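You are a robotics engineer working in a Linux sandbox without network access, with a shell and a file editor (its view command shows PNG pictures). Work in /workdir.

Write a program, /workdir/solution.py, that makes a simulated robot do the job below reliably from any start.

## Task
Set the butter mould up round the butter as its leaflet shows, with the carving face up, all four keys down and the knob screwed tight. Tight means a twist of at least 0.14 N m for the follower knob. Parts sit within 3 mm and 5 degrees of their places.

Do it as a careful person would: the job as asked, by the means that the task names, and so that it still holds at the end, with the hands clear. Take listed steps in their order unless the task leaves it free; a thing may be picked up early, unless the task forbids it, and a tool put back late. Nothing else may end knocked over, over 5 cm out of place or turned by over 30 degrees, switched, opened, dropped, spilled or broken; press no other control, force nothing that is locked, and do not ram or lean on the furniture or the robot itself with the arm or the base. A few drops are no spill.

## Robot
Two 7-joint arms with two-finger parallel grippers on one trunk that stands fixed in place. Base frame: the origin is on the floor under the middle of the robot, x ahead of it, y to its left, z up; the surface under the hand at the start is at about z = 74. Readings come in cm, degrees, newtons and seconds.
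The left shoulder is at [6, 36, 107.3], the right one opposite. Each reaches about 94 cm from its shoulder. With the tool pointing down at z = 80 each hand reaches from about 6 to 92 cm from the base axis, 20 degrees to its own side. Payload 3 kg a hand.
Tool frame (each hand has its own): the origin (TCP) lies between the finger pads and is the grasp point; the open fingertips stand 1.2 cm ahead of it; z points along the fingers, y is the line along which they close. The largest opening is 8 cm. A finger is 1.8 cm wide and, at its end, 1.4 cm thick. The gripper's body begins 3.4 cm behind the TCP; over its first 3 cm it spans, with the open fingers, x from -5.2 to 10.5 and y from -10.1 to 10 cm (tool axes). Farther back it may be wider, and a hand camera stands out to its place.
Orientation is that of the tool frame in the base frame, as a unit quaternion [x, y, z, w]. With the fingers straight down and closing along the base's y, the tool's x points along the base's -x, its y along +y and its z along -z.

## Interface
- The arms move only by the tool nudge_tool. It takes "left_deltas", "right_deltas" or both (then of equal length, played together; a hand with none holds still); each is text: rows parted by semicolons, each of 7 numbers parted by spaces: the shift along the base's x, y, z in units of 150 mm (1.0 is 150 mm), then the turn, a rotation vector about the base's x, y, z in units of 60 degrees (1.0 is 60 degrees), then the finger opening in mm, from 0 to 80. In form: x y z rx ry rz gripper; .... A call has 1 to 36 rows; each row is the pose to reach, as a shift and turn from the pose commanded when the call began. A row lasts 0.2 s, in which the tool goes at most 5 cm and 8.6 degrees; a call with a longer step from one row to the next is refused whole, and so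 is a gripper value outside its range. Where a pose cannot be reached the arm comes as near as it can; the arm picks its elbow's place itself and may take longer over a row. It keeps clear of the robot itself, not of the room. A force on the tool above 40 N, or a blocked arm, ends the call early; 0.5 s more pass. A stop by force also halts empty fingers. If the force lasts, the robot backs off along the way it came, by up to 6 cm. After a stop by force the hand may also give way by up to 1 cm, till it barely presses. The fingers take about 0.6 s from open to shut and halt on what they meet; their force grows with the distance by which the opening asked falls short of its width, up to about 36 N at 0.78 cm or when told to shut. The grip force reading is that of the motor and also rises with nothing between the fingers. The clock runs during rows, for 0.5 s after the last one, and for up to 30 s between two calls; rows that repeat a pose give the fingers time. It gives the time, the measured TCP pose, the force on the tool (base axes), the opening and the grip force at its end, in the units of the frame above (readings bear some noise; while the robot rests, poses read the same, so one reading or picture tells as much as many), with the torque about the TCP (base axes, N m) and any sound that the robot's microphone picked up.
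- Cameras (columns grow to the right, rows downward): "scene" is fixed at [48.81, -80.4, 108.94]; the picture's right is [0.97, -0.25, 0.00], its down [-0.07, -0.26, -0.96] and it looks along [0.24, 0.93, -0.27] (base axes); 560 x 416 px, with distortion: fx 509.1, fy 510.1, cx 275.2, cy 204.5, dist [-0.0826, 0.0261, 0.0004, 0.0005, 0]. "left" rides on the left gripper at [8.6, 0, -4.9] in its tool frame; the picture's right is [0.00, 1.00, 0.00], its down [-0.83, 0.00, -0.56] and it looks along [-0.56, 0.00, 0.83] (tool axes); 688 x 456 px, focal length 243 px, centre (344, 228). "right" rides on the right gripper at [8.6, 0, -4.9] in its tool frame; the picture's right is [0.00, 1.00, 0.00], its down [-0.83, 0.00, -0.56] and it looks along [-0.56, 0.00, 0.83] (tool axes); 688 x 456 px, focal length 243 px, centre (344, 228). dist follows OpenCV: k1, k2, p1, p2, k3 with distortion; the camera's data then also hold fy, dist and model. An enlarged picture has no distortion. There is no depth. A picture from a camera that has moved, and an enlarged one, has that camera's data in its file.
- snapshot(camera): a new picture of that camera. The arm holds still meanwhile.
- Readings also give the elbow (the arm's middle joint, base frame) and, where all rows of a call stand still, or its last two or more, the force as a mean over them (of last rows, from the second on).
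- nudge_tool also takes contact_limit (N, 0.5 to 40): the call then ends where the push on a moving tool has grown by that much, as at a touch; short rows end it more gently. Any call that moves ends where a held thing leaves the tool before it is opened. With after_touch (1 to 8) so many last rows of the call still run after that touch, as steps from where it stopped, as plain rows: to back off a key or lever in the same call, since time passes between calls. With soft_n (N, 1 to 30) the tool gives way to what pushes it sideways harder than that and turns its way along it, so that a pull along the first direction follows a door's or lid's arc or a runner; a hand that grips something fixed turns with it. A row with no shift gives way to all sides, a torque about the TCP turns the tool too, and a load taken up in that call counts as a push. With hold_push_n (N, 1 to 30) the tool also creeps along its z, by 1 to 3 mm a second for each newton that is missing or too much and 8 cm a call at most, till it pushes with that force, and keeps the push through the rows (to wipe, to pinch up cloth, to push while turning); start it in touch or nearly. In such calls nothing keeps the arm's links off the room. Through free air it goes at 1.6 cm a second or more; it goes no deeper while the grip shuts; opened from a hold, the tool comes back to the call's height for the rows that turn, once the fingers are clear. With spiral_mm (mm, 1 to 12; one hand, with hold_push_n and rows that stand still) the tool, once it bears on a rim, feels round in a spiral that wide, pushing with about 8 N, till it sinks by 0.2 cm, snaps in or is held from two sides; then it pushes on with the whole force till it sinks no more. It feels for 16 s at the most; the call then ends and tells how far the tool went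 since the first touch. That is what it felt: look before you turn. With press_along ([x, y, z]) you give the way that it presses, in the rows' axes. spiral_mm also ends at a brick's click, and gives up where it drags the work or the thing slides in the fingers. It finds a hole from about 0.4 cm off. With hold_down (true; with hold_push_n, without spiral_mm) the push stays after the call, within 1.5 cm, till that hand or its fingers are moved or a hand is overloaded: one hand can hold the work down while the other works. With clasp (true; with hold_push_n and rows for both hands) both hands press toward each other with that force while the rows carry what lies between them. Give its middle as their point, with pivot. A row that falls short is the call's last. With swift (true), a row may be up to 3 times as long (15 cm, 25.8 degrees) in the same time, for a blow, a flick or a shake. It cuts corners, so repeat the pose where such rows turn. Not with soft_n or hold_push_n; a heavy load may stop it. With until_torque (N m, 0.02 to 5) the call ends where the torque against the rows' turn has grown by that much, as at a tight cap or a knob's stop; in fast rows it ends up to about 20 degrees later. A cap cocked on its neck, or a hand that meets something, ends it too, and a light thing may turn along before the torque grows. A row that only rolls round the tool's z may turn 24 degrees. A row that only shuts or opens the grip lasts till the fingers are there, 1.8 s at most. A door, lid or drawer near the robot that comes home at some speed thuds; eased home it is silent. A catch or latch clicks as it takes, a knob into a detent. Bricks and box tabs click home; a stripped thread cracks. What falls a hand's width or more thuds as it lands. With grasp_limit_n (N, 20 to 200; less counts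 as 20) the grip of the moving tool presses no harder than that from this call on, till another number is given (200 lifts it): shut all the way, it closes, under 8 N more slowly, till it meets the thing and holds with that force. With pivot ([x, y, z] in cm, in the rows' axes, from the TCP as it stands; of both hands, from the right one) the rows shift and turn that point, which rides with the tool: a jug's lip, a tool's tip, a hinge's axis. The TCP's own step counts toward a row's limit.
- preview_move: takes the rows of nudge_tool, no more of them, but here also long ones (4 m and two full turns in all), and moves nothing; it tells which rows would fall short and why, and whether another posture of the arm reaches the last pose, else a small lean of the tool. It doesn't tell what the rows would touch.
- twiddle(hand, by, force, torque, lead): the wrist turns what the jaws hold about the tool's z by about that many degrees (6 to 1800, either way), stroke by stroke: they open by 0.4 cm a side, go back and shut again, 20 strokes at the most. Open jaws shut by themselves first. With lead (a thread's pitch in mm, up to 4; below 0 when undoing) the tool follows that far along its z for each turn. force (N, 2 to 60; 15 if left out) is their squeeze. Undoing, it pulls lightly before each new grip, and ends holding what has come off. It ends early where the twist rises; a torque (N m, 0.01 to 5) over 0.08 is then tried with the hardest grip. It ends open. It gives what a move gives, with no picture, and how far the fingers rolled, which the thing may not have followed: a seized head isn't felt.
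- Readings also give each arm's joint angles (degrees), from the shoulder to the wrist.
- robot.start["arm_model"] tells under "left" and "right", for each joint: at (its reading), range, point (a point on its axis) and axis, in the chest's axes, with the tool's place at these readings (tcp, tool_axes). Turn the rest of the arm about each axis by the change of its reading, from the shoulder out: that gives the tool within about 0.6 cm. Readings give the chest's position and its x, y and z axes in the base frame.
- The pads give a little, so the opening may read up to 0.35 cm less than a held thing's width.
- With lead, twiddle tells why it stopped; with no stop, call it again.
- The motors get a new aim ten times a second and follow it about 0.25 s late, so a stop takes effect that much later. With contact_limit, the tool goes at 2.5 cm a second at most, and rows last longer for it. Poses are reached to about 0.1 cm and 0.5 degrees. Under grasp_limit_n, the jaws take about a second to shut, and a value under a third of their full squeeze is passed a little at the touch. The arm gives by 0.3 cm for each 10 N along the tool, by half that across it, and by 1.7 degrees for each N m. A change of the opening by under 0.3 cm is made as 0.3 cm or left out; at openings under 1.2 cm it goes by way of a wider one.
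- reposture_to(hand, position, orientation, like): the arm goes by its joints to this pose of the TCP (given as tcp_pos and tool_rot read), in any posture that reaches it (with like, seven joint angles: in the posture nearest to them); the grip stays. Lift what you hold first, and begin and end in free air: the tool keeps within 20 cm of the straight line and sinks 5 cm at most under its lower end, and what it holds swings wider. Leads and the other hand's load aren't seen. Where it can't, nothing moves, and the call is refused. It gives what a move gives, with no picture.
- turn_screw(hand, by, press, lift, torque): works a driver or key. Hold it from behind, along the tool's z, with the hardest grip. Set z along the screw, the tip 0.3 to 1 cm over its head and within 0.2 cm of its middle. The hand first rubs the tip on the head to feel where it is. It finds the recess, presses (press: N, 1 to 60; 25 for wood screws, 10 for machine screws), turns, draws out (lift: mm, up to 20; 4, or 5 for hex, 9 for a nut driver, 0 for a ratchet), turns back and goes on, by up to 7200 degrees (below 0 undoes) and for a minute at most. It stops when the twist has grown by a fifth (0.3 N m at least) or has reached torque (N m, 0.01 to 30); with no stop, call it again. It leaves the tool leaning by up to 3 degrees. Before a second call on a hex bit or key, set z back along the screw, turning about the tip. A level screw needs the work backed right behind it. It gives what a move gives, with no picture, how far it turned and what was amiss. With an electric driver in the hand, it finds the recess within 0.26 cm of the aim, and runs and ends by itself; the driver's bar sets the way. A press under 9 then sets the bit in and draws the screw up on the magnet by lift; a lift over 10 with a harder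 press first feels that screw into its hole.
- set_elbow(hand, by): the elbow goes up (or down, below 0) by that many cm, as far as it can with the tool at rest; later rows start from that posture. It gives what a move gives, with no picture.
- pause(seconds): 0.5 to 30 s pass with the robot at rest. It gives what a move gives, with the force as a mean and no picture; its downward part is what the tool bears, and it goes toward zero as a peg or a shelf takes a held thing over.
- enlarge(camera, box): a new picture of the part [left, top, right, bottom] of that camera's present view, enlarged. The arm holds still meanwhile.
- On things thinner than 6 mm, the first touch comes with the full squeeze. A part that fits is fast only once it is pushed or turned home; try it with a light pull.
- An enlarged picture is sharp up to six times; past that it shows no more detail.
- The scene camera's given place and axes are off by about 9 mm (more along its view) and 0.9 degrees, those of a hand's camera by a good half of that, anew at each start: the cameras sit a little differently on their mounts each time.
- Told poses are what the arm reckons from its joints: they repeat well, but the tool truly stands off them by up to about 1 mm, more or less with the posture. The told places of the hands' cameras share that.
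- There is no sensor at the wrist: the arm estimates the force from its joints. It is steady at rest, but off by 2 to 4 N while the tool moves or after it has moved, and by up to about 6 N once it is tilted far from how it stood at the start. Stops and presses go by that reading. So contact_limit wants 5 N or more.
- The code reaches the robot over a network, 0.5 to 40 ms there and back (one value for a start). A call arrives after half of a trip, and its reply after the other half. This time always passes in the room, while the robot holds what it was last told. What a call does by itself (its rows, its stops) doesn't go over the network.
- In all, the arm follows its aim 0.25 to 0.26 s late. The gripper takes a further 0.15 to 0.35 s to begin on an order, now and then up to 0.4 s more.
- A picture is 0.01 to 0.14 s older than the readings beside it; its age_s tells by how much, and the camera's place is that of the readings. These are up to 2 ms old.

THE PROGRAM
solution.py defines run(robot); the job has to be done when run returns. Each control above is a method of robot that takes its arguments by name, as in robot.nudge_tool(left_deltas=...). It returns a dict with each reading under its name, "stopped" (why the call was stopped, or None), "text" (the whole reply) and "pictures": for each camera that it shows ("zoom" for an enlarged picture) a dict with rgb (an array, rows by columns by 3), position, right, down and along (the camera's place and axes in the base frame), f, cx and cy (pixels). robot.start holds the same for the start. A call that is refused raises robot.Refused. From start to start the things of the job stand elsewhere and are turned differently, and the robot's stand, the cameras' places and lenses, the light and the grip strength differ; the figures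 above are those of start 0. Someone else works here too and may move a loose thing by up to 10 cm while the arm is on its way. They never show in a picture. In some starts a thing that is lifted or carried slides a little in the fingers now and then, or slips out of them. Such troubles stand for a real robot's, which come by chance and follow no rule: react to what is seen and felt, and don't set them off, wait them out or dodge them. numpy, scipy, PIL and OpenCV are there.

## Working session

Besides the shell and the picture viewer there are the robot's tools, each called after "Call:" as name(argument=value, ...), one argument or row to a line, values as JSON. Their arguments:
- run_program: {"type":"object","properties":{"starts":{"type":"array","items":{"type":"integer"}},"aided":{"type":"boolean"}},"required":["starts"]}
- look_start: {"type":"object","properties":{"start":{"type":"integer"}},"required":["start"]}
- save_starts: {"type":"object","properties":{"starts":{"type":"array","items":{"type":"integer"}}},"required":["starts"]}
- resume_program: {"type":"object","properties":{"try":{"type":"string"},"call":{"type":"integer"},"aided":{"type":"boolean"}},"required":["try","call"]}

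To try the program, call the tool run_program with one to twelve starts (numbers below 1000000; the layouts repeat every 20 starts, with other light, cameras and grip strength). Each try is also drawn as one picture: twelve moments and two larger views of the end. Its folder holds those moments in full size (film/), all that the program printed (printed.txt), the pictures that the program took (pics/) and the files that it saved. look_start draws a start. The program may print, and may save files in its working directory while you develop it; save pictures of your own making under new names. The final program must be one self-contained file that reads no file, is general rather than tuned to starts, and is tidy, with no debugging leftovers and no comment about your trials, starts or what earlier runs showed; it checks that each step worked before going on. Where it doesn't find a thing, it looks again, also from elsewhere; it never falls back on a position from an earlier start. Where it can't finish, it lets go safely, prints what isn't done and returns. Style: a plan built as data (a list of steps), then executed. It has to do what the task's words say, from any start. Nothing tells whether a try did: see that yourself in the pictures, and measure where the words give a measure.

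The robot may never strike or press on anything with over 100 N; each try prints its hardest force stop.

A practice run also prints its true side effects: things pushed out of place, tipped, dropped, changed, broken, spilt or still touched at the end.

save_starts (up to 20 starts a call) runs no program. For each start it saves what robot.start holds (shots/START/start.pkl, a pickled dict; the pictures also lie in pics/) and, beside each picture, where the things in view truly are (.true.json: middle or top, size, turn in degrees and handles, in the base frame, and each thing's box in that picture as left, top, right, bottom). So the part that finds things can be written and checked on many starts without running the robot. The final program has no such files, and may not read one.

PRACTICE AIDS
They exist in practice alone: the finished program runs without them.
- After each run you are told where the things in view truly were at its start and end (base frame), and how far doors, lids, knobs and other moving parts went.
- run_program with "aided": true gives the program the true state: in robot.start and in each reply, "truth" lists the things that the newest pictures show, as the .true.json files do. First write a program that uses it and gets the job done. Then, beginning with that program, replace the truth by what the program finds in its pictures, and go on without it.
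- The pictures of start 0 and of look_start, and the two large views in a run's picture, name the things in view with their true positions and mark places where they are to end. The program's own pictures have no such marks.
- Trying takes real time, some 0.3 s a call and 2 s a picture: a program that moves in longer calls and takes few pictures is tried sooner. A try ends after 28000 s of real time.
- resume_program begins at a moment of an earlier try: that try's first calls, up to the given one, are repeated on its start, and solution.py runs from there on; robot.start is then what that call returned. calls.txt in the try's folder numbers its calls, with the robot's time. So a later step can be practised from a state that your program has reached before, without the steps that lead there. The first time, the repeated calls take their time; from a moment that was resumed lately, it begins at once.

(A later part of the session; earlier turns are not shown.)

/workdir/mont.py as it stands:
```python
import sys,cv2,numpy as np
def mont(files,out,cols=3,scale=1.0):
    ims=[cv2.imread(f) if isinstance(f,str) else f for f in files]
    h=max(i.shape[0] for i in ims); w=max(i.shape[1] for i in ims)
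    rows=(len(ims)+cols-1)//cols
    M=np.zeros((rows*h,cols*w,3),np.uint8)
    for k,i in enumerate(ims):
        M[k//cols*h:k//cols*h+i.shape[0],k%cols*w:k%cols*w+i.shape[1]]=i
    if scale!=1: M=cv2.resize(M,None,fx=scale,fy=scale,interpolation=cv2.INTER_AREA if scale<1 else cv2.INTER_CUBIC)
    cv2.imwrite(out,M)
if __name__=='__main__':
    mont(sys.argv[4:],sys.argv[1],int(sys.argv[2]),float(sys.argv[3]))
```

Call:
run_program(
  starts=[350,351,352,353,354,355,356,357,358,359],
)

```text
start 350: the program ran to its end; ended at 1713 s after 644 calls; force stops 0; side effects: none; picture: runs/086_start350/film.png
truly, at the start (base frame, cm): mould sole middle [76.6, 10.1, 75.4], turned -99.0 degrees; mould end middle [68.6, 49.0, 78.5], turned -97.0 degrees; mould side middle [79.3, 38.5, 78.0], turned -97.0 degrees; mould end middle [67.8, 43.0, 78.5], turned -97.0 degrees; mould side middle [84.8, 37.8, 78.0], turned -97.0 degrees; mould key middle [72.4, 35.9, 77.2], turned -97.0 degrees; mould key middle [71.7, 29.9, 77.2], turned -97.0 degrees; mould key middle [67.5, 36.5, 77.2], turned -97.0 degrees; mould key middle [66.7, 30.6, 77.2], turned -97.0 degrees; carved print plate middle [67.7, -21.7, 75.8], turned 98.0 degrees; butter block middle [85.8, -17.8, 77.4], turned -179.0 degrees; mould follower middle [54.5, -13.5, 76.4], turned -60.0 degrees; follower knob middle [60.1, 32.3, 77.6], turned -148.0 degrees; mould parts board middle [72.1, -17.2, 74.6], turned -88.0 degrees; mould rack middle [72.9, 39.3, 74.9], turned -97.0 degrees
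truly, at the end (base frame, cm): mould sole middle [68.8, 10.2, 75.4], turned -99.0 degrees; mould end middle [70.1, 18.0, 79.5], turned -99.0 degrees; mould side middle [72.6, 9.5, 80.0], turned -99.0 degrees; mould end middle [67.6, 2.3, 79.5], turned -99.0 degrees; mould side middle [65.1, 10.8, 80.0], turned -99.0 degrees; mould key middle [75.0, 17.2, 82.0], turned -99.0 degrees; mould key middle [62.7, 3.1, 82.0], turned 81.0 degrees; mould key middle [72.4, 1.6, 82.0], turned 81.0 degrees; mould key middle [65.2, 18.7, 82.0], turned -99.0 degrees; carved print plate middle [68.8, 10.2, 77.1], turned 81.0 degrees; butter block middle [68.8, 10.1, 79.8], turned -99.0 degrees; mould follower middle [68.8, 10.1, 83.5], turned -98.0 degrees; follower knob middle [68.8, 10.1, 86.7], turned 153.0 degrees; mould rack middle [72.9, 39.3, 74.9], turned -97.0 degrees; striped shirt middle [72.2, 64.6, 77.0], its own corners (two of the hem, then the upper outer ends) [[73.3, 61.4, 74.9], [74.0, 64.0, 74.1], [80.8, 70.4, 74.1], [62.2, 61.9, 74.2]], the middle of its top edge [70.5, 68.9, 74.2], 21% lying open
fit part key 0: the left hand stopped in row 6 (left hand): the held thing left the tool; the commanded pose is now the measured one
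fit part key 0: the key lies where no hand can take it
The mould is set up.

start 351: the program ran to its end; ended at 1016 s after 480 calls; force stops 0; side effects: none; picture: runs/086_start351/film.png
truly, at the start (base frame, cm): mould sole middle [75.0, -15.6, 75.4], turned -2.0 degrees; mould end middle [73.0, 25.5, 78.5], turned -99.0 degrees; mould side middle [83.5, 14.8, 78.0], turned -99.0 degrees; mould end middle [72.1, 19.6, 78.5], turned -99.0 degrees; mould side middle [88.9, 14.0, 78.0], turned -99.0 degrees; mould key middle [76.5, 12.3, 77.2], turned -99.0 degrees; mould key middle [75.6, 6.4, 77.2], turned -99.0 degrees; mould key middle [71.6, 13.1, 77.2], turned -99.0 degrees; mould key middle [70.7, 7.2, 77.2], turned -99.0 degrees; carved print plate middle [76.0, -36.0, 75.8], turned -90.0 degrees; butter block middle [88.5, -35.9, 77.4], turned 45.0 degrees; mould follower middle [57.6, -41.0, 76.4], turned 55.0 degrees; follower knob middle [58.4, 10.4, 75.7], turned 152.0 degrees; mould rack middle [77.1, 15.8, 74.9], turned -99.0 degrees; mould parts board middle [76.0, -36.0, 74.6], turned -90.0 degrees; striped shirt middle [77.2, 44.6, 77.0], its own corners (two of the hem, then the upper outer ends) [[78.3, 41.4, 74.9], [79.0, 44.0, 74.1], [85.8, 50.4, 74.1], [67.2, 41.8, 74.2]], the middle of its top edge [75.5, 48.9, 74.2], 21% lying open
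truly, at the end (base frame, cm): mould sole middle [57.8, -9.8, 75.4], turned -1.0 degrees; mould end middle [49.9, -9.7, 79.5], turned -1.0 degrees; mould side middle [57.9, -6.0, 80.0], turned -1.0 degrees; mould end middle [65.7, -9.9, 79.5], turned -1.0 degrees; mould side middle [57.7, -13.6, 80.0], turned -1.0 degrees; mould key middle [49.8, -14.6, 82.0], turned -1.0 degrees; mould key middle [50.0, -4.8, 82.0], turned -1.0 degrees; mould key middle [65.6, -14.8, 82.0], turned -1.0 degrees; mould key middle [65.8, -5.0, 82.0], turned -1.0 degrees; butter block middle [57.8, -9.8, 79.8], turned -1.0 degrees; mould follower middle [57.9, -9.7, 83.5], turned 1.0 degrees; follower knob middle [57.9, -9.7, 86.7], turned -34.0 degrees; striped shirt middle [77.2, 44.6, 77.0], its own corners (two of the hem, then the upper outer ends) [[78.3, 41.4, 74.9], [79.0, 44.0, 74.1], [85.8, 50.4, 74.1], [67.2, 41.8, 74.2]], the middle of its top edge [75.5, 48.9, 74.2], 21% lying open; mould parts board middle [76.0, -36.0, 74.6], turned -90.0 degrees
The mould is set up.

start 352: the program ran to its end; ended at 955 s after 451 calls; force stops 0; side effects: none; picture: runs/086_start352/film.png
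truly, at the start (base frame, cm): mould sole middle [72.9, 0.5, 75.4], turned 8.0 degrees; mould end middle [70.3, 36.6, 78.5], turned -85.0 degrees; mould side middle [83.0, 28.7, 78.0], turned -85.0 degrees; mould end middle [70.8, 30.6, 78.5], turned -85.0 degrees; mould side middle [88.5, 29.2, 78.0], turned -85.0 degrees; mould key middle [76.8, 24.6, 77.2], turned -85.0 degrees; mould key middle [77.4, 18.7, 77.2], turned -85.0 degrees; mould key middle [71.9, 24.2, 77.2], turned -85.0 degrees; mould key middle [72.4, 18.2, 77.2], turned -85.0 degrees; carved print plate middle [75.7, -31.5, 75.8], turned 113.0 degrees; butter block middle [87.7, -33.0, 77.4], turned -74.0 degrees; mould follower middle [59.1, -23.0, 76.4], turned -103.0 degrees; follower knob middle [54.2, 23.1, 75.7], turned -40.0 degrees; mould parts board middle [76.0, -26.0, 74.6], turned -90.0 degrees; mould rack middle [76.5, 28.1, 74.9], turned -85.0 degrees
truly, at the end (base frame, cm): mould sole middle [65.8, 0.7, 75.4], turned 8.0 degrees; mould end middle [73.6, 1.9, 79.5], turned 8.0 degrees; mould side middle [66.2, -3.1, 80.0], turned 8.0 degrees; mould end middle [57.9, -0.4, 79.5], turned 8.0 degrees; mould side middle [65.2, 4.5, 80.0], turned 8.0 degrees; mould key middle [72.9, 6.7, 82.0], turned 8.0 degrees; mould key middle [74.2, -3.0, 82.0], turned 8.0 degrees; mould key middle [57.2, 4.5, 82.0], turned 8.0 degrees; mould key middle [58.6, -5.3, 82.0], turned 8.0 degrees; butter block middle [65.8, 0.7, 79.8], turned -172.0 degrees; mould follower middle [65.7, 0.8, 83.5], turned -170.0 degrees; follower knob middle [65.7, 0.8, 86.7], turned 172.0 degrees; striped shirt middle [77.2, 54.6, 77.0], its own corners (two of the hem, then the upper outer ends) [[78.3,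 51.4, 74.9], [79.0, 54.0, 74.1], [85.8, 60.4, 74.1], [67.2, 51.8, 74.2]], the middle of its top edge [75.5, 58.9, 74.2], 21% lying open; mould rack middle [77.4, 28.2, 74.9], turned -85.0 degrees; mould parts board middle [76.0, -26.0, 74.6], turned -90.0 degrees
fit part key 3: the left hand stopped in row 4 (left hand): the held thing left the tool; the commanded pose is now the measured one
The mould is set up.

start 353: the program ran to its end; ended at 848 s after 405 calls; force stops 0; side effects: none; picture: runs/086_start353/film.png
truly, at the start (base frame, cm): mould sole middle [63.1, 7.2, 75.4], turned -3.0 degrees; mould end middle [60.0, 42.7, 78.5], turned -86.0 degrees; mould side middle [72.6, 34.5, 78.0], turned -86.0 degrees; mould end middle [60.4, 36.7, 78.5], turned -86.0 degrees; mould side middle [78.1, 34.9, 78.0], turned -86.0 degrees; mould key middle [66.4, 30.6, 77.2], turned -86.0 degrees; mould key middle [66.8, 24.6, 77.2], turned -86.0 degrees; mould key middle [61.4, 30.3, 77.2], turned -86.0 degrees; mould key middle [61.8, 24.3, 77.2], turned -86.0 degrees; carved print plate middle [67.3, -26.5, 75.8], turned 92.0 degrees; butter block middle [81.4, -23.0, 77.2], turned 160.0 degrees; mould follower middle [52.7, -17.6, 76.8], turned -41.0 degrees; follower knob middle [44.8, 22.3, 75.7], turned -156.0 degrees; mould rack middle [66.1, 34.1, 74.9], turned -86.0 degrees; mould parts board middle [66.0, -21.0, 74.6], turned -90.0 degrees; striped shirt middle [67.2, 59.6, 77.0], its own corners (two of the hem, then the upper outer ends) [[68.3, 56.4, 74.9], [69.0, 59.0, 74.1], [75.8, 65.4, 74.1], [57.2, 56.9, 74.2]], the middle of its top edge [65.5, 63.9, 74.2], 21% lying open
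truly, at the end (base frame, cm): mould sole middle [63.1, 7.2, 75.4], turned -3.0 degrees; mould end middle [55.2, 7.7, 79.5], turned -3.0 degrees; mould side middle [63.3, 11.1, 80.0], turned -3.0 degrees; mould end middle [71.0, 6.8, 79.5], turned -3.0 degrees; mould side middle [62.8, 3.5, 80.0], turned -4.0 degrees; mould key middle [55.0, 2.8, 82.0], turned -4.0 degrees; mould key middle [55.5, 12.6, 82.0], turned -3.0 degrees; mould key middle [70.7, 1.9, 82.0], turned -4.0 degrees; mould key middle [71.3, 11.7, 82.0], turned -3.0 degrees; carved print plate middle [63.1, 7.2, 77.1], turned -3.0 degrees; mould follower middle [63.1, 7.3, 83.5], turned -2.0 degrees; follower knob middle [63.1, 7.3, 86.7], turned 176.0 degrees; mould rack middle [66.1, 34.1, 74.9], turned -86.0 degrees; striped shirt middle [67.2, 59.6, 77.0], its own corners (two of the hem, then the upper outer ends) [[68.3, 56.4, 74.9], [69.0, 59.0, 74.1], [75.8, 65.4, 74.1], [57.2, 56.9, 74.2]], the middle of its top edge [65.5, 63.9, 74.2], 21% lying open; mould parts board middle [66.0, -21.0, 74.6], turned -90.0 degrees
fit part follower 0: the follower is not in its place
The mould is set up.

start 354: the program ran to its end; ended at 971 s after 467 calls; force stops 0; side effects: none; picture: runs/086_start354/film.png
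truly, at the start (base frame, cm): mould sole middle [77.1, -4.4, 75.4], turned -88.0 degrees; mould end middle [71.2, 39.1, 78.5], turned -89.0 degrees; mould side middle [83.3, 30.3, 78.0], turned -89.0 degrees; mould end middle [71.3, 33.1, 78.5], turned -89.0 degrees; mould side middle [88.8, 30.3, 78.0], turned -89.0 degrees; mould key middle [76.9, 26.7, 77.2], turned -89.0 degrees; mould key middle [76.9, 20.7, 77.2], turned -89.0 degrees; mould key middle [71.9, 26.6, 77.2], turned -89.0 degrees; mould key middle [71.9, 20.6, 77.2], turned -89.0 degrees; carved print plate middle [78.3, -30.5, 75.8], turned -84.0 degrees; butter block middle [90.4, -32.4, 77.4], turned -41.0 degrees; mould follower middle [65.2, -26.1, 76.8], turned -10.0 degrees; follower knob middle [59.1, 20.8, 76.2], turned -134.0 degrees; mould parts board middle [78.3, -30.5, 74.6], turned -84.0 degrees
truly, at the end (base frame, cm): mould sole middle [65.6, 0.7, 75.4], turned -88.0 degrees; mould end middle [65.4, 8.6, 79.5], turned 92.0 degrees; mould side middle [69.5, 0.9, 80.0], turned -88.0 degrees; mould end middle [66.0, -7.2, 79.5], turned 92.0 degrees; mould side middle [61.8, 0.6, 80.0], turned -88.0 degrees; mould key middle [60.4, 8.5, 82.0], turned 92.0 degrees; mould key middle [70.3, 8.8, 82.0], turned -88.0 degrees; mould key middle [61.0, -7.4, 82.0], turned 92.0 degrees; mould key middle [70.9, -7.0, 82.0], turned -88.0 degrees; carved print plate middle [65.7, 0.7, 77.1], turned -88.0 degrees; butter block middle [65.7, 0.7, 79.8], turned 92.0 degrees; mould follower middle [65.7, 0.7, 83.5], turned -86.0 degrees; follower knob middle [65.7, 0.7, 86.7], turned -176.0 degrees; striped shirt middle [77.2, 54.6, 77.0], its own corners (two of the hem, then the upper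 outer ends) [[78.3, 51.4, 74.9], [79.0, 54.0, 74.1], [85.8, 60.4, 74.1], [67.2, 51.8, 74.2]], the middle of its top edge [75.5, 58.9, 74.2], 21% lying open; mould rack middle [77.6, 30.1, 74.9], turned -89.0 degrees; mould parts board middle [78.3, -30.5, 74.6], turned -84.0 degrees
The mould is set up.

start 355: the program ran to its end; ended at 802 s after 377 calls; force stops 0; side effects: none; picture: runs/086_start355/film.png
truly, at the start (base frame, cm): mould sole middle [72.1, -2.3, 75.4], turned -4.0 degrees; mould end middle [62.0, 35.8, 78.5], turned -93.0 degrees; mould side middle [73.5, 26.3, 78.0], turned -93.0 degrees; mould end middle [61.7, 29.8, 78.5], turned -93.0 degrees; mould side middle [79.0, 26.0, 78.0], turned -93.0 degrees; mould key middle [66.9, 23.1, 77.2], turned -93.0 degrees; mould key middle [66.6, 17.1, 77.2], turned -93.0 degrees; mould key middle [61.9, 23.3, 77.2], turned -93.0 degrees; mould key middle [61.6, 17.3, 77.2], turned -93.0 degrees; carved print plate middle [66.2, -26.7, 75.8], turned -93.0 degrees; butter block middle [82.1, -37.4, 76.8], turned 37.0 degrees; mould follower middle [50.9, -26.4, 76.7], turned -115.0 degrees; follower knob middle [47.0, 25.5, 75.7], turned 79.0 degrees; mould parts board middle [66.2, -26.7, 74.6], turned -93.0 degrees; mould rack middle [67.1, 26.6, 74.9], turned -93.0 degrees
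truly, at the end (base frame, cm): mould sole middle [65.5, 0.6, 75.4], turned -4.0 degrees; mould end middle [57.6, 1.2, 79.5], turned -4.0 degrees; mould side middle [65.7, 4.4, 80.0], turned -4.0 degrees; mould end middle [73.3, 0.0, 79.5], turned -4.0 degrees; mould side middle [65.1, -3.2, 80.0], turned -4.0 degrees; mould key middle [57.2, -3.7, 82.0], turned -4.0 degrees; mould key middle [58.0, 6.1, 82.0], turned -4.0 degrees; mould key middle [73.0, -4.9, 82.0], turned -4.0 degrees; mould key middle [73.7, 4.9, 82.0], turned -4.0 degrees; carved print plate middle [65.5, 0.6, 77.1], turned 176.0 degrees; butter block middle [65.5, 0.5, 79.8], turned -4.0 degrees; mould follower middle [65.4, 0.6, 83.5], turned 176.0 degrees; follower knob middle [65.4, 0.6, 86.7], turned 179.0 degrees; striped shirt middle [67.1, 54.6, 77.0], its own corners (two of the hem, then the upper outer ends) [[68.3, 51.4, 74.9], [69.0, 54.0, 74.1], [75.8, 60.4, 74.1], [57.2, 51.9, 74.2]], the middle of its top edge [65.5, 59.0, 74.2], 21% lying open; mould parts board middle [66.2, -26.7, 74.6], turned -93.0 degrees; mould rack middle [67.1, 26.6, 74.9], turned -93.0 degrees
The mould is set up.

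start 356: the program ran to its end; ended at 901 s after 451 calls; force stops 0; side effects: none; picture: runs/086_start356/film.png
truly, at the start (base frame, cm): mould sole middle [72.2, -6.3, 75.4], turned -82.0 degrees; mould end middle [67.3, 30.8, 78.5], turned -92.0 degrees; mould side middle [79.0, 21.4, 78.0], turned -92.0 degrees; mould end middle [67.1, 24.8, 78.5], turned -92.0 degrees; mould side middle [84.5, 21.2, 78.0], turned -92.0 degrees; mould key middle [72.4, 18.1, 77.2], turned -92.0 degrees; mould key middle [72.2, 12.1, 77.2], turned -92.0 degrees; mould key middle [67.4, 18.3, 77.2], turned -92.0 degrees; mould key middle [67.2, 12.3, 77.2], turned -92.0 degrees; carved print plate middle [69.4, -28.2, 75.8], turned 82.0 degrees; butter block middle [84.0, -40.4, 77.3], turned -92.0 degrees; mould follower middle [55.0, -33.6, 76.6], turned 71.0 degrees; follower knob middle [61.3, 15.5, 78.0], turned -92.0 degrees; mould parts board middle [71.0, -31.0, 74.6], turned -90.0 degrees; mould rack middle [72.5, 21.6, 74.9], turned -92.0 degrees; striped shirt middle [72.2, 49.6, 77.0], its own corners (two of the hem, then the upper outer ends) [[73.3, 46.4, 74.9], [74.0, 49.0, 74.1], [80.8, 55.4, 74.1], [62.2, 46.9, 74.2]], the middle of its top edge [70.5, 53.9, 74.2], 21% lying open
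truly, at the end (base frame, cm): mould sole middle [59.5, -6.3, 75.4], turned -82.0 degrees; mould end middle [58.4, 1.5, 79.5], turned 98.0 degrees; mould side middle [63.2, -5.8, 80.0], turned -83.0 degrees; mould end middle [60.5, -14.1, 79.5], turned -83.0 degrees; mould side middle [55.7, -6.7, 80.0], turned -83.0 degrees; mould key middle [53.6, 0.9, 82.0], turned 97.0 degrees; mould key middle [63.3, 2.2, 82.0], turned -83.0 degrees; mould key middle [55.6, -14.8, 82.0], turned 97.0 degrees; mould key middle [65.4, -13.5, 82.0], turned -83.0 degrees; carved print plate middle [59.5, -6.2, 77.1], turned 98.0 degrees; butter block middle [59.5, -6.4, 79.8], turned -82.0 degrees; mould follower middle [59.5, -6.3, 83.5], turned 99.0 degrees; follower knob middle [59.5, -6.3, 86.7], turned 172.0 degrees; striped shirt middle [72.2, 49.6, 77.0], its own corners (two of the hem, then the upper outer ends) [[73.3, 46.4, 74.9], [74.0, 49.0, 74.1], [80.8, 55.4, 74.1], [62.2, 46.9, 74.2]], the middle of its top edge [70.5, 53.9, 74.2], 21% lying open; mould parts board middle [71.0, -31.0, 74.6], turned -90.0 degrees; mould rack middle [72.6, 21.6, 74.9], turned -92.0 degrees
The mould is set up.

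start 357: the program ran to its end; ended at 2589 s after 706 calls; force stops 0; side effects: none; picture: runs/086_start357/film.png
truly, at the start (base frame, cm): mould sole middle [67.5, -9.6, 75.4], turned -95.0 degrees; mould end middle [61.7, 28.4, 78.5], turned -92.0 degrees; mould side middle [73.3, 18.9, 78.0], turned -92.0 degrees; mould end middle [61.4, 22.4, 78.5], turned -92.0 degrees; mould side middle [78.8, 18.7, 78.0], turned -92.0 degrees; mould key middle [66.6, 15.7, 77.2], turned -92.0 degrees; mould key middle [66.4, 9.7, 77.2], turned -92.0 degrees; mould key middle [61.7, 15.9, 77.2], turned -92.0 degrees; mould key middle [61.4, 9.9, 77.2], turned -92.0 degrees; carved print plate middle [64.2, -45.9, 75.7], turned 118.0 degrees; butter block middle [66.2, -29.6, 77.4], turned -156.0 degrees; mould follower middle [51.0, -32.8, 76.8], turned -113.0 degrees; follower knob middle [53.8, 16.3, 77.6], turned -89.0 degrees; mould parts board middle [66.0, -36.0, 74.6], turned -90.0 degrees; mould rack middle [66.8, 19.2, 74.9], turned -92.0 degrees
truly, at the end (base frame, cm): mould sole middle [58.8, -8.9, 75.4], turned -95.0 degrees; mould end middle [61.7, 29.4, 78.5], turned -92.0 degrees; mould side middle [73.3, 18.9, 78.0], turned -92.0 degrees; mould end middle [61.5, 24.7, 77.5], turned -92.0 degrees; mould side middle [78.8, 18.7, 78.0], turned -92.0 degrees; mould key middle [66.6, 15.7, 77.2], turned -92.0 degrees; mould key middle [66.4, 9.7, 77.2], turned -92.0 degrees; mould key middle [61.7, 15.9, 77.2], turned -92.0 degrees; mould key middle [61.4, 9.9, 77.2], turned -92.0 degrees; carved print plate middle [64.2, -45.9, 75.7], turned 118.0 degrees; butter block middle [66.2, -29.6, 77.4], turned -156.0 degrees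; mould follower middle [51.0, -32.8, 76.8], turned -113.0 degrees; follower knob middle [54.1, 16.3, 77.6], turned -27.0 degrees; striped shirt middle [67.2, 44.6, 77.0], its own corners (two of the hem, then the upper outer ends) [[68.3, 41.4, 74.9], [69.0, 44.0, 74.1], [75.8, 50.4, 74.1], [57.2, 41.9, 74.2]], the middle of its top edge [65.5, 48.9, 74.2], 21% lying open; mould parts board middle [66.0, -36.0, 74.6], turned -90.0 degrees; mould rack middle [66.8, 19.2, 74.9], turned -92.0 degrees
fit part end 0: the left hand stopped in row 4 (left hand): the held thing left the tool; the commanded pose is now the measured one
fit part end 0: no grasp on the end holds up
fit part end 0: no grasp on the end holds up
fit part end 0: no grasp on the end holds up
fit part end 0: no grasp on the end holds up
fit part end 0: no grasp on the end holds up
fit part end 0: no grasp on the end holds up
Not done: fit part end 0; fit part end 1; fit part plate 0; fit part butter 0; hang on tenons side 0; slide home side 0; hang on tenons side 1; slide home side 1; fit part key 0; fit part key 1; fit part key 2; fit part key 3; fit part follower 0; fit part knob 0; check mould

start 358: the program ran to its end; ended at 956 s after 446 calls; force stops 0; side effects: none; picture: runs/086_start358/film.png
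truly, at the start (base frame, cm): mould sole middle [67.7, 0.5, 75.4], turned -169.0 degrees; mould end middle [61.8, 36.2, 78.5], turned -91.0 degrees; mould side middle [73.7, 27.0, 78.0], turned -91.0 degrees; mould end middle [61.7, 30.2, 78.5], turned -91.0 degrees; mould side middle [79.2, 26.9, 78.0], turned -91.0 degrees; mould key middle [67.1, 23.6, 77.2], turned -91.0 degrees; mould key middle [67.0, 17.6, 77.2], turned -91.0 degrees; mould key middle [62.1, 23.7, 77.2], turned -91.0 degrees; mould key middle [62.0, 17.7, 77.2], turned -91.0 degrees; carved print plate middle [66.9, -25.2, 75.8], turned -91.0 degrees; butter block middle [75.7, -32.8, 77.4], turned 97.0 degrees; mould follower middle [48.3, -23.5, 76.4], turned -166.0 degrees; follower knob middle [55.1, 24.1, 77.6], turned -173.0 degrees; mould parts board middle [66.9, -25.2, 74.6], turned -91.0 degrees; mould rack middle [67.2, 27.1, 74.9], turned -91.0 degrees; striped shirt middle [67.2, 54.6, 77.0], its own corners (two of the hem, then the upper outer ends) [[68.3, 51.4, 74.9], [69.0, 54.0, 74.1], [75.8, 60.4, 74.1], [57.2, 51.9, 74.2]], the middle of its top edge [65.5, 58.9, 74.2], 21% lying open
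truly, at the end (base frame, cm): mould sole middle [64.4, -0.6, 75.4], turned -168.0 degrees; mould end middle [72.1, 1.0, 79.5], turned 11.0 degrees; mould side middle [65.2, -4.3, 80.0], turned -169.0 degrees; mould end middle [56.6, -2.1, 79.5], turned 12.0 degrees; mould side middle [63.6, 3.2, 80.0], turned 12.0 degrees; mould key middle [71.2, 5.9, 82.0], turned 12.0 degrees; mould key middle [73.1, -3.8, 82.0], turned 11.0 degrees; mould key middle [55.6, 2.7, 82.0], turned 12.0 degrees; mould key middle [57.6, -7.0, 82.0], turned 12.0 degrees; butter block middle [64.5, -0.6, 79.8], turned 12.0 degrees; mould follower middle [64.3, -0.5, 83.5], turned -167.0 degrees; follower knob middle [64.3, -0.5, 86.7], turned 162.0 degrees; striped shirt middle [67.2, 54.6, 77.0], its own corners (two of the hem, then the upper outer ends) [[68.3, 51.4, 74.9], [69.0, 54.0, 74.1], [75.8, 60.4, 74.1], [57.2, 51.9, 74.2]], the middle of its top edge [65.5, 58.9, 74.2], 21% lying open; mould rack middle [67.2, 27.1, 74.9], turned -91.0 degrees; mould parts board middle [66.9, -25.2, 74.6], turned -91.0 degrees
fit part key 1: the left hand stopped in row 4 (left hand): the held thing left the tool; the commanded pose is now the measured one
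The mould is set up.

start 359: the program ran to its end; ended at 786 s after 365 calls; force stops 0; side effects: none; picture: runs/086_start359/film.png
truly, at the start (base frame, cm): mould sole middle [66.1, 1.1, 75.4], turned 176.0 degrees; mould end middle [62.9, 36.0, 78.5], turned -93.0 degrees; mould side middle [74.4, 26.3, 78.0], turned -93.0 degrees; mould end middle [62.6, 30.0, 78.5], turned -93.0 degrees; mould side middle [79.9, 26.0, 78.0], turned -93.0 degrees; mould key middle [67.7, 23.2, 77.2], turned -93.0 degrees; mould key middle [67.4, 17.2, 77.2], turned -93.0 degrees; mould key middle [62.7, 23.5, 77.2], turned -93.0 degrees; mould key middle [62.4, 17.5, 77.2], turned -93.0 degrees; carved print plate middle [68.7, -27.5, 75.8], turned 80.0 degrees; butter block middle [76.9, -21.0, 77.4], turned 87.0 degrees; mould follower middle [54.8, -19.5, 76.8], turned -94.0 degrees; follower knob middle [47.5, 22.7, 75.7], turned 131.0 degrees; mould rack middle [67.9, 26.7, 74.9], turned -93.0 degrees; striped shirt middle [67.2, 54.6, 77.0], its own corners (two of the hem, then the upper outer ends) [[68.3, 51.4, 74.9], [69.0, 54.0, 74.1], [75.8, 60.4, 74.1], [57.2, 51.9, 74.2]], the middle of its top edge [65.5, 58.9, 74.2], 21% lying open; mould parts board middle [67.8, -24.8, 74.6], turned -92.0 degrees
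truly, at the end (base frame, cm): mould sole middle [66.1, 1.1, 75.4], turned 176.0 degrees; mould end middle [58.2, 1.7, 79.5], turned -5.0 degrees; mould side middle [66.3, 4.9, 80.0], turned -5.0 degrees; mould end middle [74.0, 0.5, 79.5], turned -5.0 degrees; mould side middle [65.7, -2.7, 80.0], turned -5.0 degrees; mould key middle [57.8, -3.2, 82.0], turned -5.0 degrees; mould key middle [58.7, 6.6, 82.0], turned -5.0 degrees; mould key middle [73.6, -4.5, 82.0], turned -5.0 degrees; mould key middle [74.4, 5.4, 82.0], turned -5.0 degrees; butter block middle [66.1, 1.1, 79.8], turned -4.0 degrees; mould follower middle [66.0, 1.1, 83.5], turned 176.0 degrees; follower knob middle [66.0, 1.1, 86.7], turned -169.0 degrees; striped shirt middle [67.2, 54.6, 77.0], its own corners (two of the hem, then the upper outer ends) [[68.3, 51.4, 74.9], [69.0, 54.0, 74.1], [75.8, 60.4, 74.1], [57.2, 51.9, 74.2]], the middle of its top edge [65.5, 58.9, 74.2], 21% lying open; mould rack middle [67.9, 26.7, 74.9], turned -93.0 degrees; mould parts board middle [67.8, -24.8, 74.6], turned -92.0 degrees
The mould is set up.
```

```bash
cd /workdir; cmp solution.py v/sol_086.py && echo same; cat v/off082.py | head -40; ls runs/086_start357 runs/086_start357/film; ls runs/086_start357/pics | wc -l
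```

```text
same
import numpy as np
# sole x y yaw | ends | sides | keys | butter, follower, knob : x y yaw, as reported at the end
D={300:"64.0 -1.5 -90|64.0 6.5 90,63.9 -9.3 90|67.8 -1.5 -90,60.1 -1.4 -90|59.1 6.5 90,68.9 6.4 -90,59.0 -9.3 90,68.9 -9.4 -91|64.1 -1.5 -90,64.0 -1.4 -90",
301:"60.9 -5.8 96|60.1 2.1 96,61.7 -13.6 -84|64.7 -5.4 -84,57.1 -6.2 -84|55.2 1.6 96,65.0 2.6 -84,56.8 -14.1 96,66.6 -13.1 -84|60.9 -5.8 -83,60.9 -5.8 97",
302:"65.5 -0.2 -100|67.0 7.6 79,64.1 -8.0 79|69.3 -0.9 -101,61.8 0.5 -101|62.1 8.5 79,71.8 6.6 -101,59.2 -7.1 79,68.9 -8.9 -101|65.5 -0.1 80,65.6 -0.2 -100",
303:"62.1 -5.6 147|55.5 -1.2 -33,68.7 -9.8 -33|64.2 -2.3 -33,60.1 -8.7 -33|52.9 -5.4 -33,58.2 2.9 -33,66.0 -14.0 147,71.5 -5.7 -33|62.2 -5.6 -33,62.1 -5.5 148",
304:"64.4 -0.6 -86|64.0 7.4 -87,64.9 -8.4 93|68.3 -0.2 -87,60.6 -0.7 -87|59.0 7.1 93,68.9 7.8 -87,60.0 -8.7 93,69.8 -8.1 -87|64.5 -0.7 94,64.4 -0.4 -86",
305:"59.5 -6.8 -88|59.2 1.1 92,59.7 -14.7 92|63.3 -6.6 -88,55.7 -6.9 92|54.3 0.9 92,64.2 1.3 -88,54.8 -14.9 92,64.7 -14.5 -88|59.5 -6.9 -88,59.5 -6.7 94",
306:"68.3 4.7 -85|67.7 12.6 94,68.9 -3.1 94|72.1 5.1 -86,64.5 4.5 -86|62.8 12.2 94,72.6 13.0 -86,64.0 -3.5 94,73.8 -2.7 -86|68.3 4.7 95,68.3 4.7 -85",
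307:"62.2 -3.8 -12|54.5 -2.2 168,69.9 -5.5 -12|63.1 -0.1 -13,61.4 -7.5 -13|53.5 -7.0 -13,55.6 2.7 -12,68.8 -10.3 -13,71.0 -0.7 -12|62.2 -3.9 168,62.3 -3.9 -12",
308:"63.0 -2.6 -87|62.7 5.3 92,63.4 -10.5 92|66.8 -2.4 -88,59.2 -2.7 -88|57.8 5.1 92,67.6 5.5 -88,58.4 -10.7 92,68.3 -10.3 -88|63.1 -2.6 93,63.0 -2.6 -87",
309:"65.2 -0.6 -91|65.4 7.3 88,65.0 -8.5 88|69.0 -0.7 -92,61.4 -0.4 -92|60.5 7.5 88,70.4 7.2 -92,60.1 -8.4 88,69.9 -8.6 -92|65.2 -0.6 -91,65.1 -0.5 89"}
P=[(7.9,0),(0,3.72),(7.9,4.89),(0,0)]
for k,s in D.items():
    g=[np.array([r.split() for r in x.split(',')],float) for x in s.split('|')]; o=g[0][0]; a=np.radians(o[2]); R=np.array([[np.cos(a),np.sin(a)],[-np.sin(a),np.cos(a)]])
    print(k,'worst mm (ends, sides, keys, butter/follower):',[round(10*np.linalg.norm(np.abs((x[:,:2]-o[:2])@R.T)-p,axis=1).max(),1).item() for x,p in zip(g[1:],P)],'worst turn',max(np.abs((x[:,2]-o[2]+90)%180-90).max() for x in g[1:]))
runs/086_start357:
calls.txt
film
film.png
pics
printed.txt
solution.py

runs/086_start357/film:
00_0s.png
01_77s.png
02_118s.png
03_210s.png
04_327s.png
05_508s.png
06_790s.png
07_1141s.png
08_1632s.png
09_1961s.png
10_2311s.png
11_2589s.png
668
```

View /workdir/runs/086_start357/film.png

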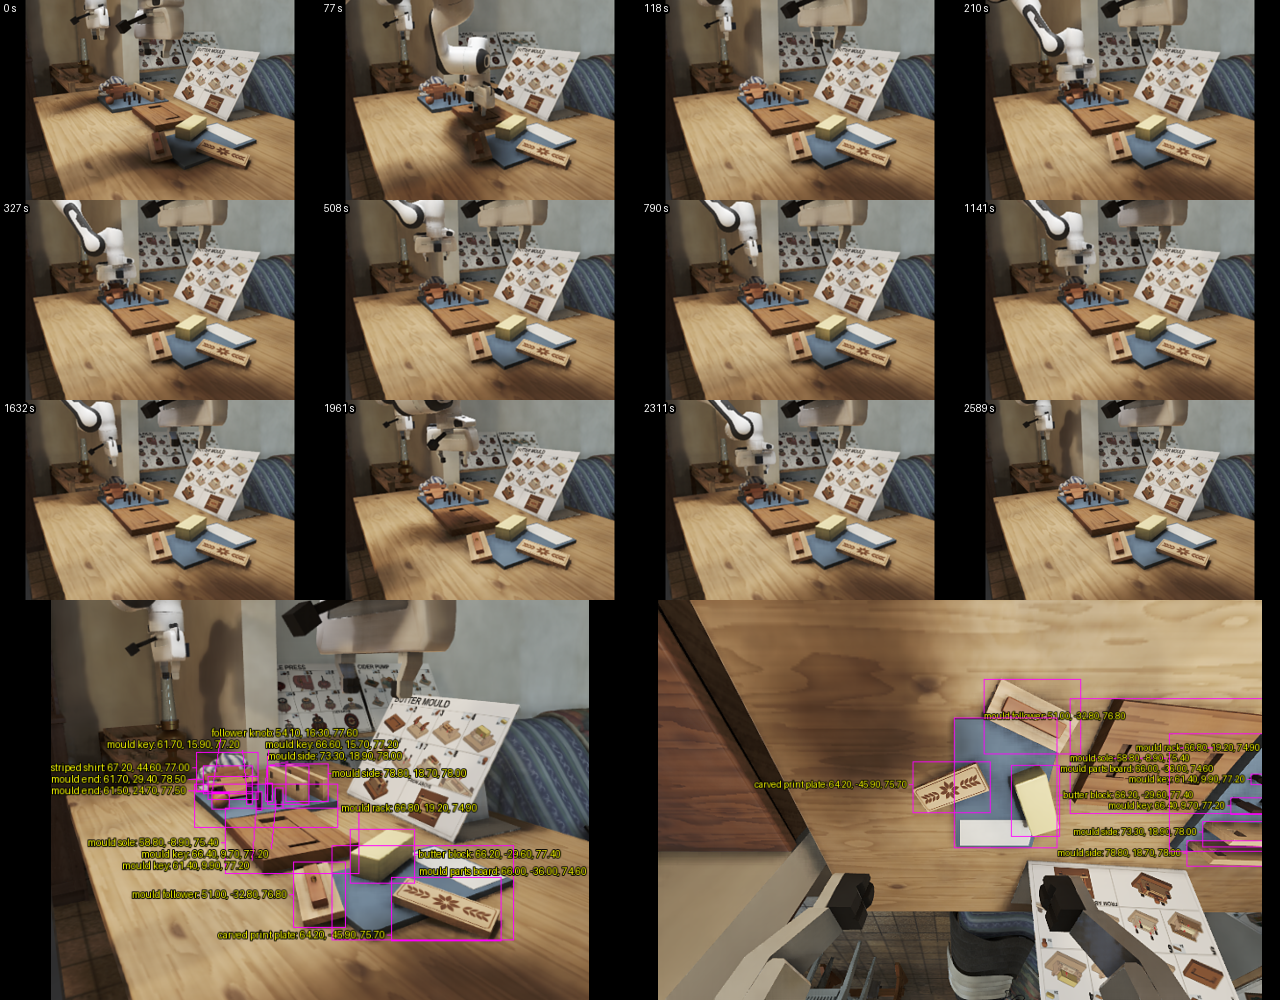

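```bash
cd /workdir; export OMP_NUM_THREADS=1; cat > v/off086.py <<'E'
import numpy as np
D={350:"68.8 10.2 -99|70.1 18.0 -99,67.6 2.3 -99|72.6 9.5 -99,65.1 10.8 -99|75.0 17.2 -99,62.7 3.1 81,72.4 1.6 81,65.2 18.7 -99|68.8 10.2 81,68.8 10.1 -99,68.8 10.1 -98",
351:"57.8 -9.8 -1|49.9 -9.7 -1,65.7 -9.9 -1|57.9 -6.0 -1,57.7 -13.6 -1|49.8 -14.6 -1,50.0 -4.8 -1,65.6 -14.8 -1,65.8 -5.0 -1|57.8 -9.8 -1,57.9 -9.7 1",
352:"65.8 0.7 8|73.6 1.9 8,57.9 -0.4 8|66.2 -3.1 8,65.2 4.5 8|72.9 6.7 8,74.2 -3.0 8,57.2 4.5 8,58.6 -5.3 8|65.8 0.7 -172,65.7 0.8 -170",
353:"63.1 7.2 -3|55.2 7.7 -3,71.0 6.8 -3|63.3 11.1 -3,62.8 3.5 -4|55.0 2.8 -4,55.5 12.6 -3,70.7 1.9 -4,71.3 11.7 -3|63.1 7.2 -3,63.1 7.3 -2",
354:"65.6 0.7 -88|65.4 8.6 92,66.0 -7.2 92|69.5 0.9 -88,61.8 0.6 -88|60.4 8.5 92,70.3 8.8 -88,61.0 -7.4 92,70.9 -7.0 -88|65.7 0.7 -88,65.7 0.7 92,65.7 0.7 -86",
355:"65.5 0.6 -4|57.6 1.2 -4,73.3 0.0 -4|65.7 4.4 -4,65.1 -3.2 -4|57.2 -3.7 -4,58.0 6.1 -4,73.0 -4.9 -4,73.7 4.9 -4|65.5 0.6 176,65.5 0.5 -4,65.4 0.6 176",
356:"59.5 -6.3 -82|58.4 1.5 98,60.5 -14.1 -83|63.2 -5.8 -83,55.7 -6.7 -83|53.6 0.9 97,63.3 2.2 -83,55.6 -14.8 97,65.4 -13.5 -83|59.5 -6.2 98,59.5 -6.4 -82,59.5 -6.3 99",
358:"64.4 -0.6 -168|72.1 1.0 11,56.6 -2.1 12|65.2 -4.3 -169,63.6 3.2 12|71.2 5.9 12,73.1 -3.8 11,55.6 2.7 12,57.6 -7.0 12|64.5 -0.6 12,64.3 -0.5 -167",
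359:"66.1 1.1 176|58.2 1.7 -5,74.0 0.5 -5|66.3 4.9 -5,65.7 -2.7 -5|57.8 -3.2 -5,58.7 6.6 -5,73.6 -4.5 -5,74.4 5.4 -5|66.1 1.1 -4,66.0 1.1 176"}
E
tail -4 v/off082.py >> v/off086.py; python3 v/off086.py
python3 - <<'E'
import cv2,glob,numpy as np,sys
sys.path.insert(0,'/workdir')
from mont import mont
ims=[]
for s in (350,351,352,353,354,355,356,358,359):
    p=sorted(glob.glob(f'/workdir/runs/086_start{s}/pics/*.png'),key=lambda f:int(f.split('/')[-1].split('_')[0]))
    im=cv2.imread(p[-1]); cv2.putText(im,f'{s} {p[-1].split("/")[-1]}',(5,22),0,0.7,(0,255,0),2); ims.append(cv2.resize(im,(600,398)))
mont(ims,'/workdir/v/a.png',3)
p=sorted(glob.glob('/workdir/runs/086_start357/pics/*.png'),key=lambda f:int(f.split('/')[-1].split('_')[0]))
print([f.split('/')[-1] for f in p[:60]])
ims=[]
for f in p[20:44:2]:
    im=cv2.imread(f); cv2.putText(im,f.split("/")[-1],(5,22),0,0.7,(0,255,0),2); ims.append(cv2.resize(im,(480,318)))
mont(ims,'/workdir/v/b.png',4)
E
```

```text
350 worst mm (ends, sides, keys, butter/follower): [1.0, 1.7, 1.4, 1.0] worst turn 1.0
351 worst mm (ends, sides, keys, butter/follower): [0.4, 0.9, 0.5, 1.4] worst turn 2.0
352 worst mm (ends, sides, keys, butter/follower): [1.0, 1.7, 1.1, 1.4] worst turn 2.0
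353 worst mm (ends, sides, keys, butter/follower): [0.9, 1.9, 1.1, 1.0] worst turn 1.0
354 worst mm (ends, sides, keys, butter/follower): [1.2, 2.0, 1.4, 1.0] worst turn 2.0
355 worst mm (ends, sides, keys, butter/follower): [0.9, 1.7, 0.8, 1.0] worst turn 0.0
356 worst mm (ends, sides, keys, butter/follower): [1.0, 1.7, 1.6, 1.0] worst turn 1.0
358 worst mm (ends, sides, keys, butter/follower): [1.6, 1.6, 1.7, 1.4] worst turn 1.0
359 worst mm (ends, sides, keys, butter/follower): [0.5, 1.7, 1.8, 1.0] worst turn 1.0
['000_scene.png', '000_left.png', '000_right.png', '003_left.png', '004_right.png', '008_left.png', '011_left.png', '013_left.png', '018_right.png', '021_right.png', '023_right.png', '026_right.png', '035_right.png', '042_zoom.png', '044_left.png', '050_left.png', '059_zoom.png', '062_zoom.png', '065_left.png', '067_left.png', '070_zoom.png', '072_zoom.png', '076_zoom.png', '078_zoom.png', '081_zoom.png', '084_zoom.png', '086_zoom.png', '089_left.png', '091_left.png', '093_left.png', '096_zoom.png', '098_zoom.png', '101_zoom.png', '103_left.png', '105_left.png', '107_left.png', '110_zoom.png', '112_zoom.png', '114_zoom.png', '117_left.png', '119_left.png', '121_left.png', '124_zoom.png', '126_zoom.png', '128_zoom.png', '131_left.png', '133_left.png', '135_left.png', '138_zoom.png', '140_zoom.png', '142_zoom.png', '144_left.png', '147_left.png', '149_left.png', '152_zoom.png', '154_zoom.png', '156_zoom.png', '158_left.png', '160_left.png', '163_left.png']
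```

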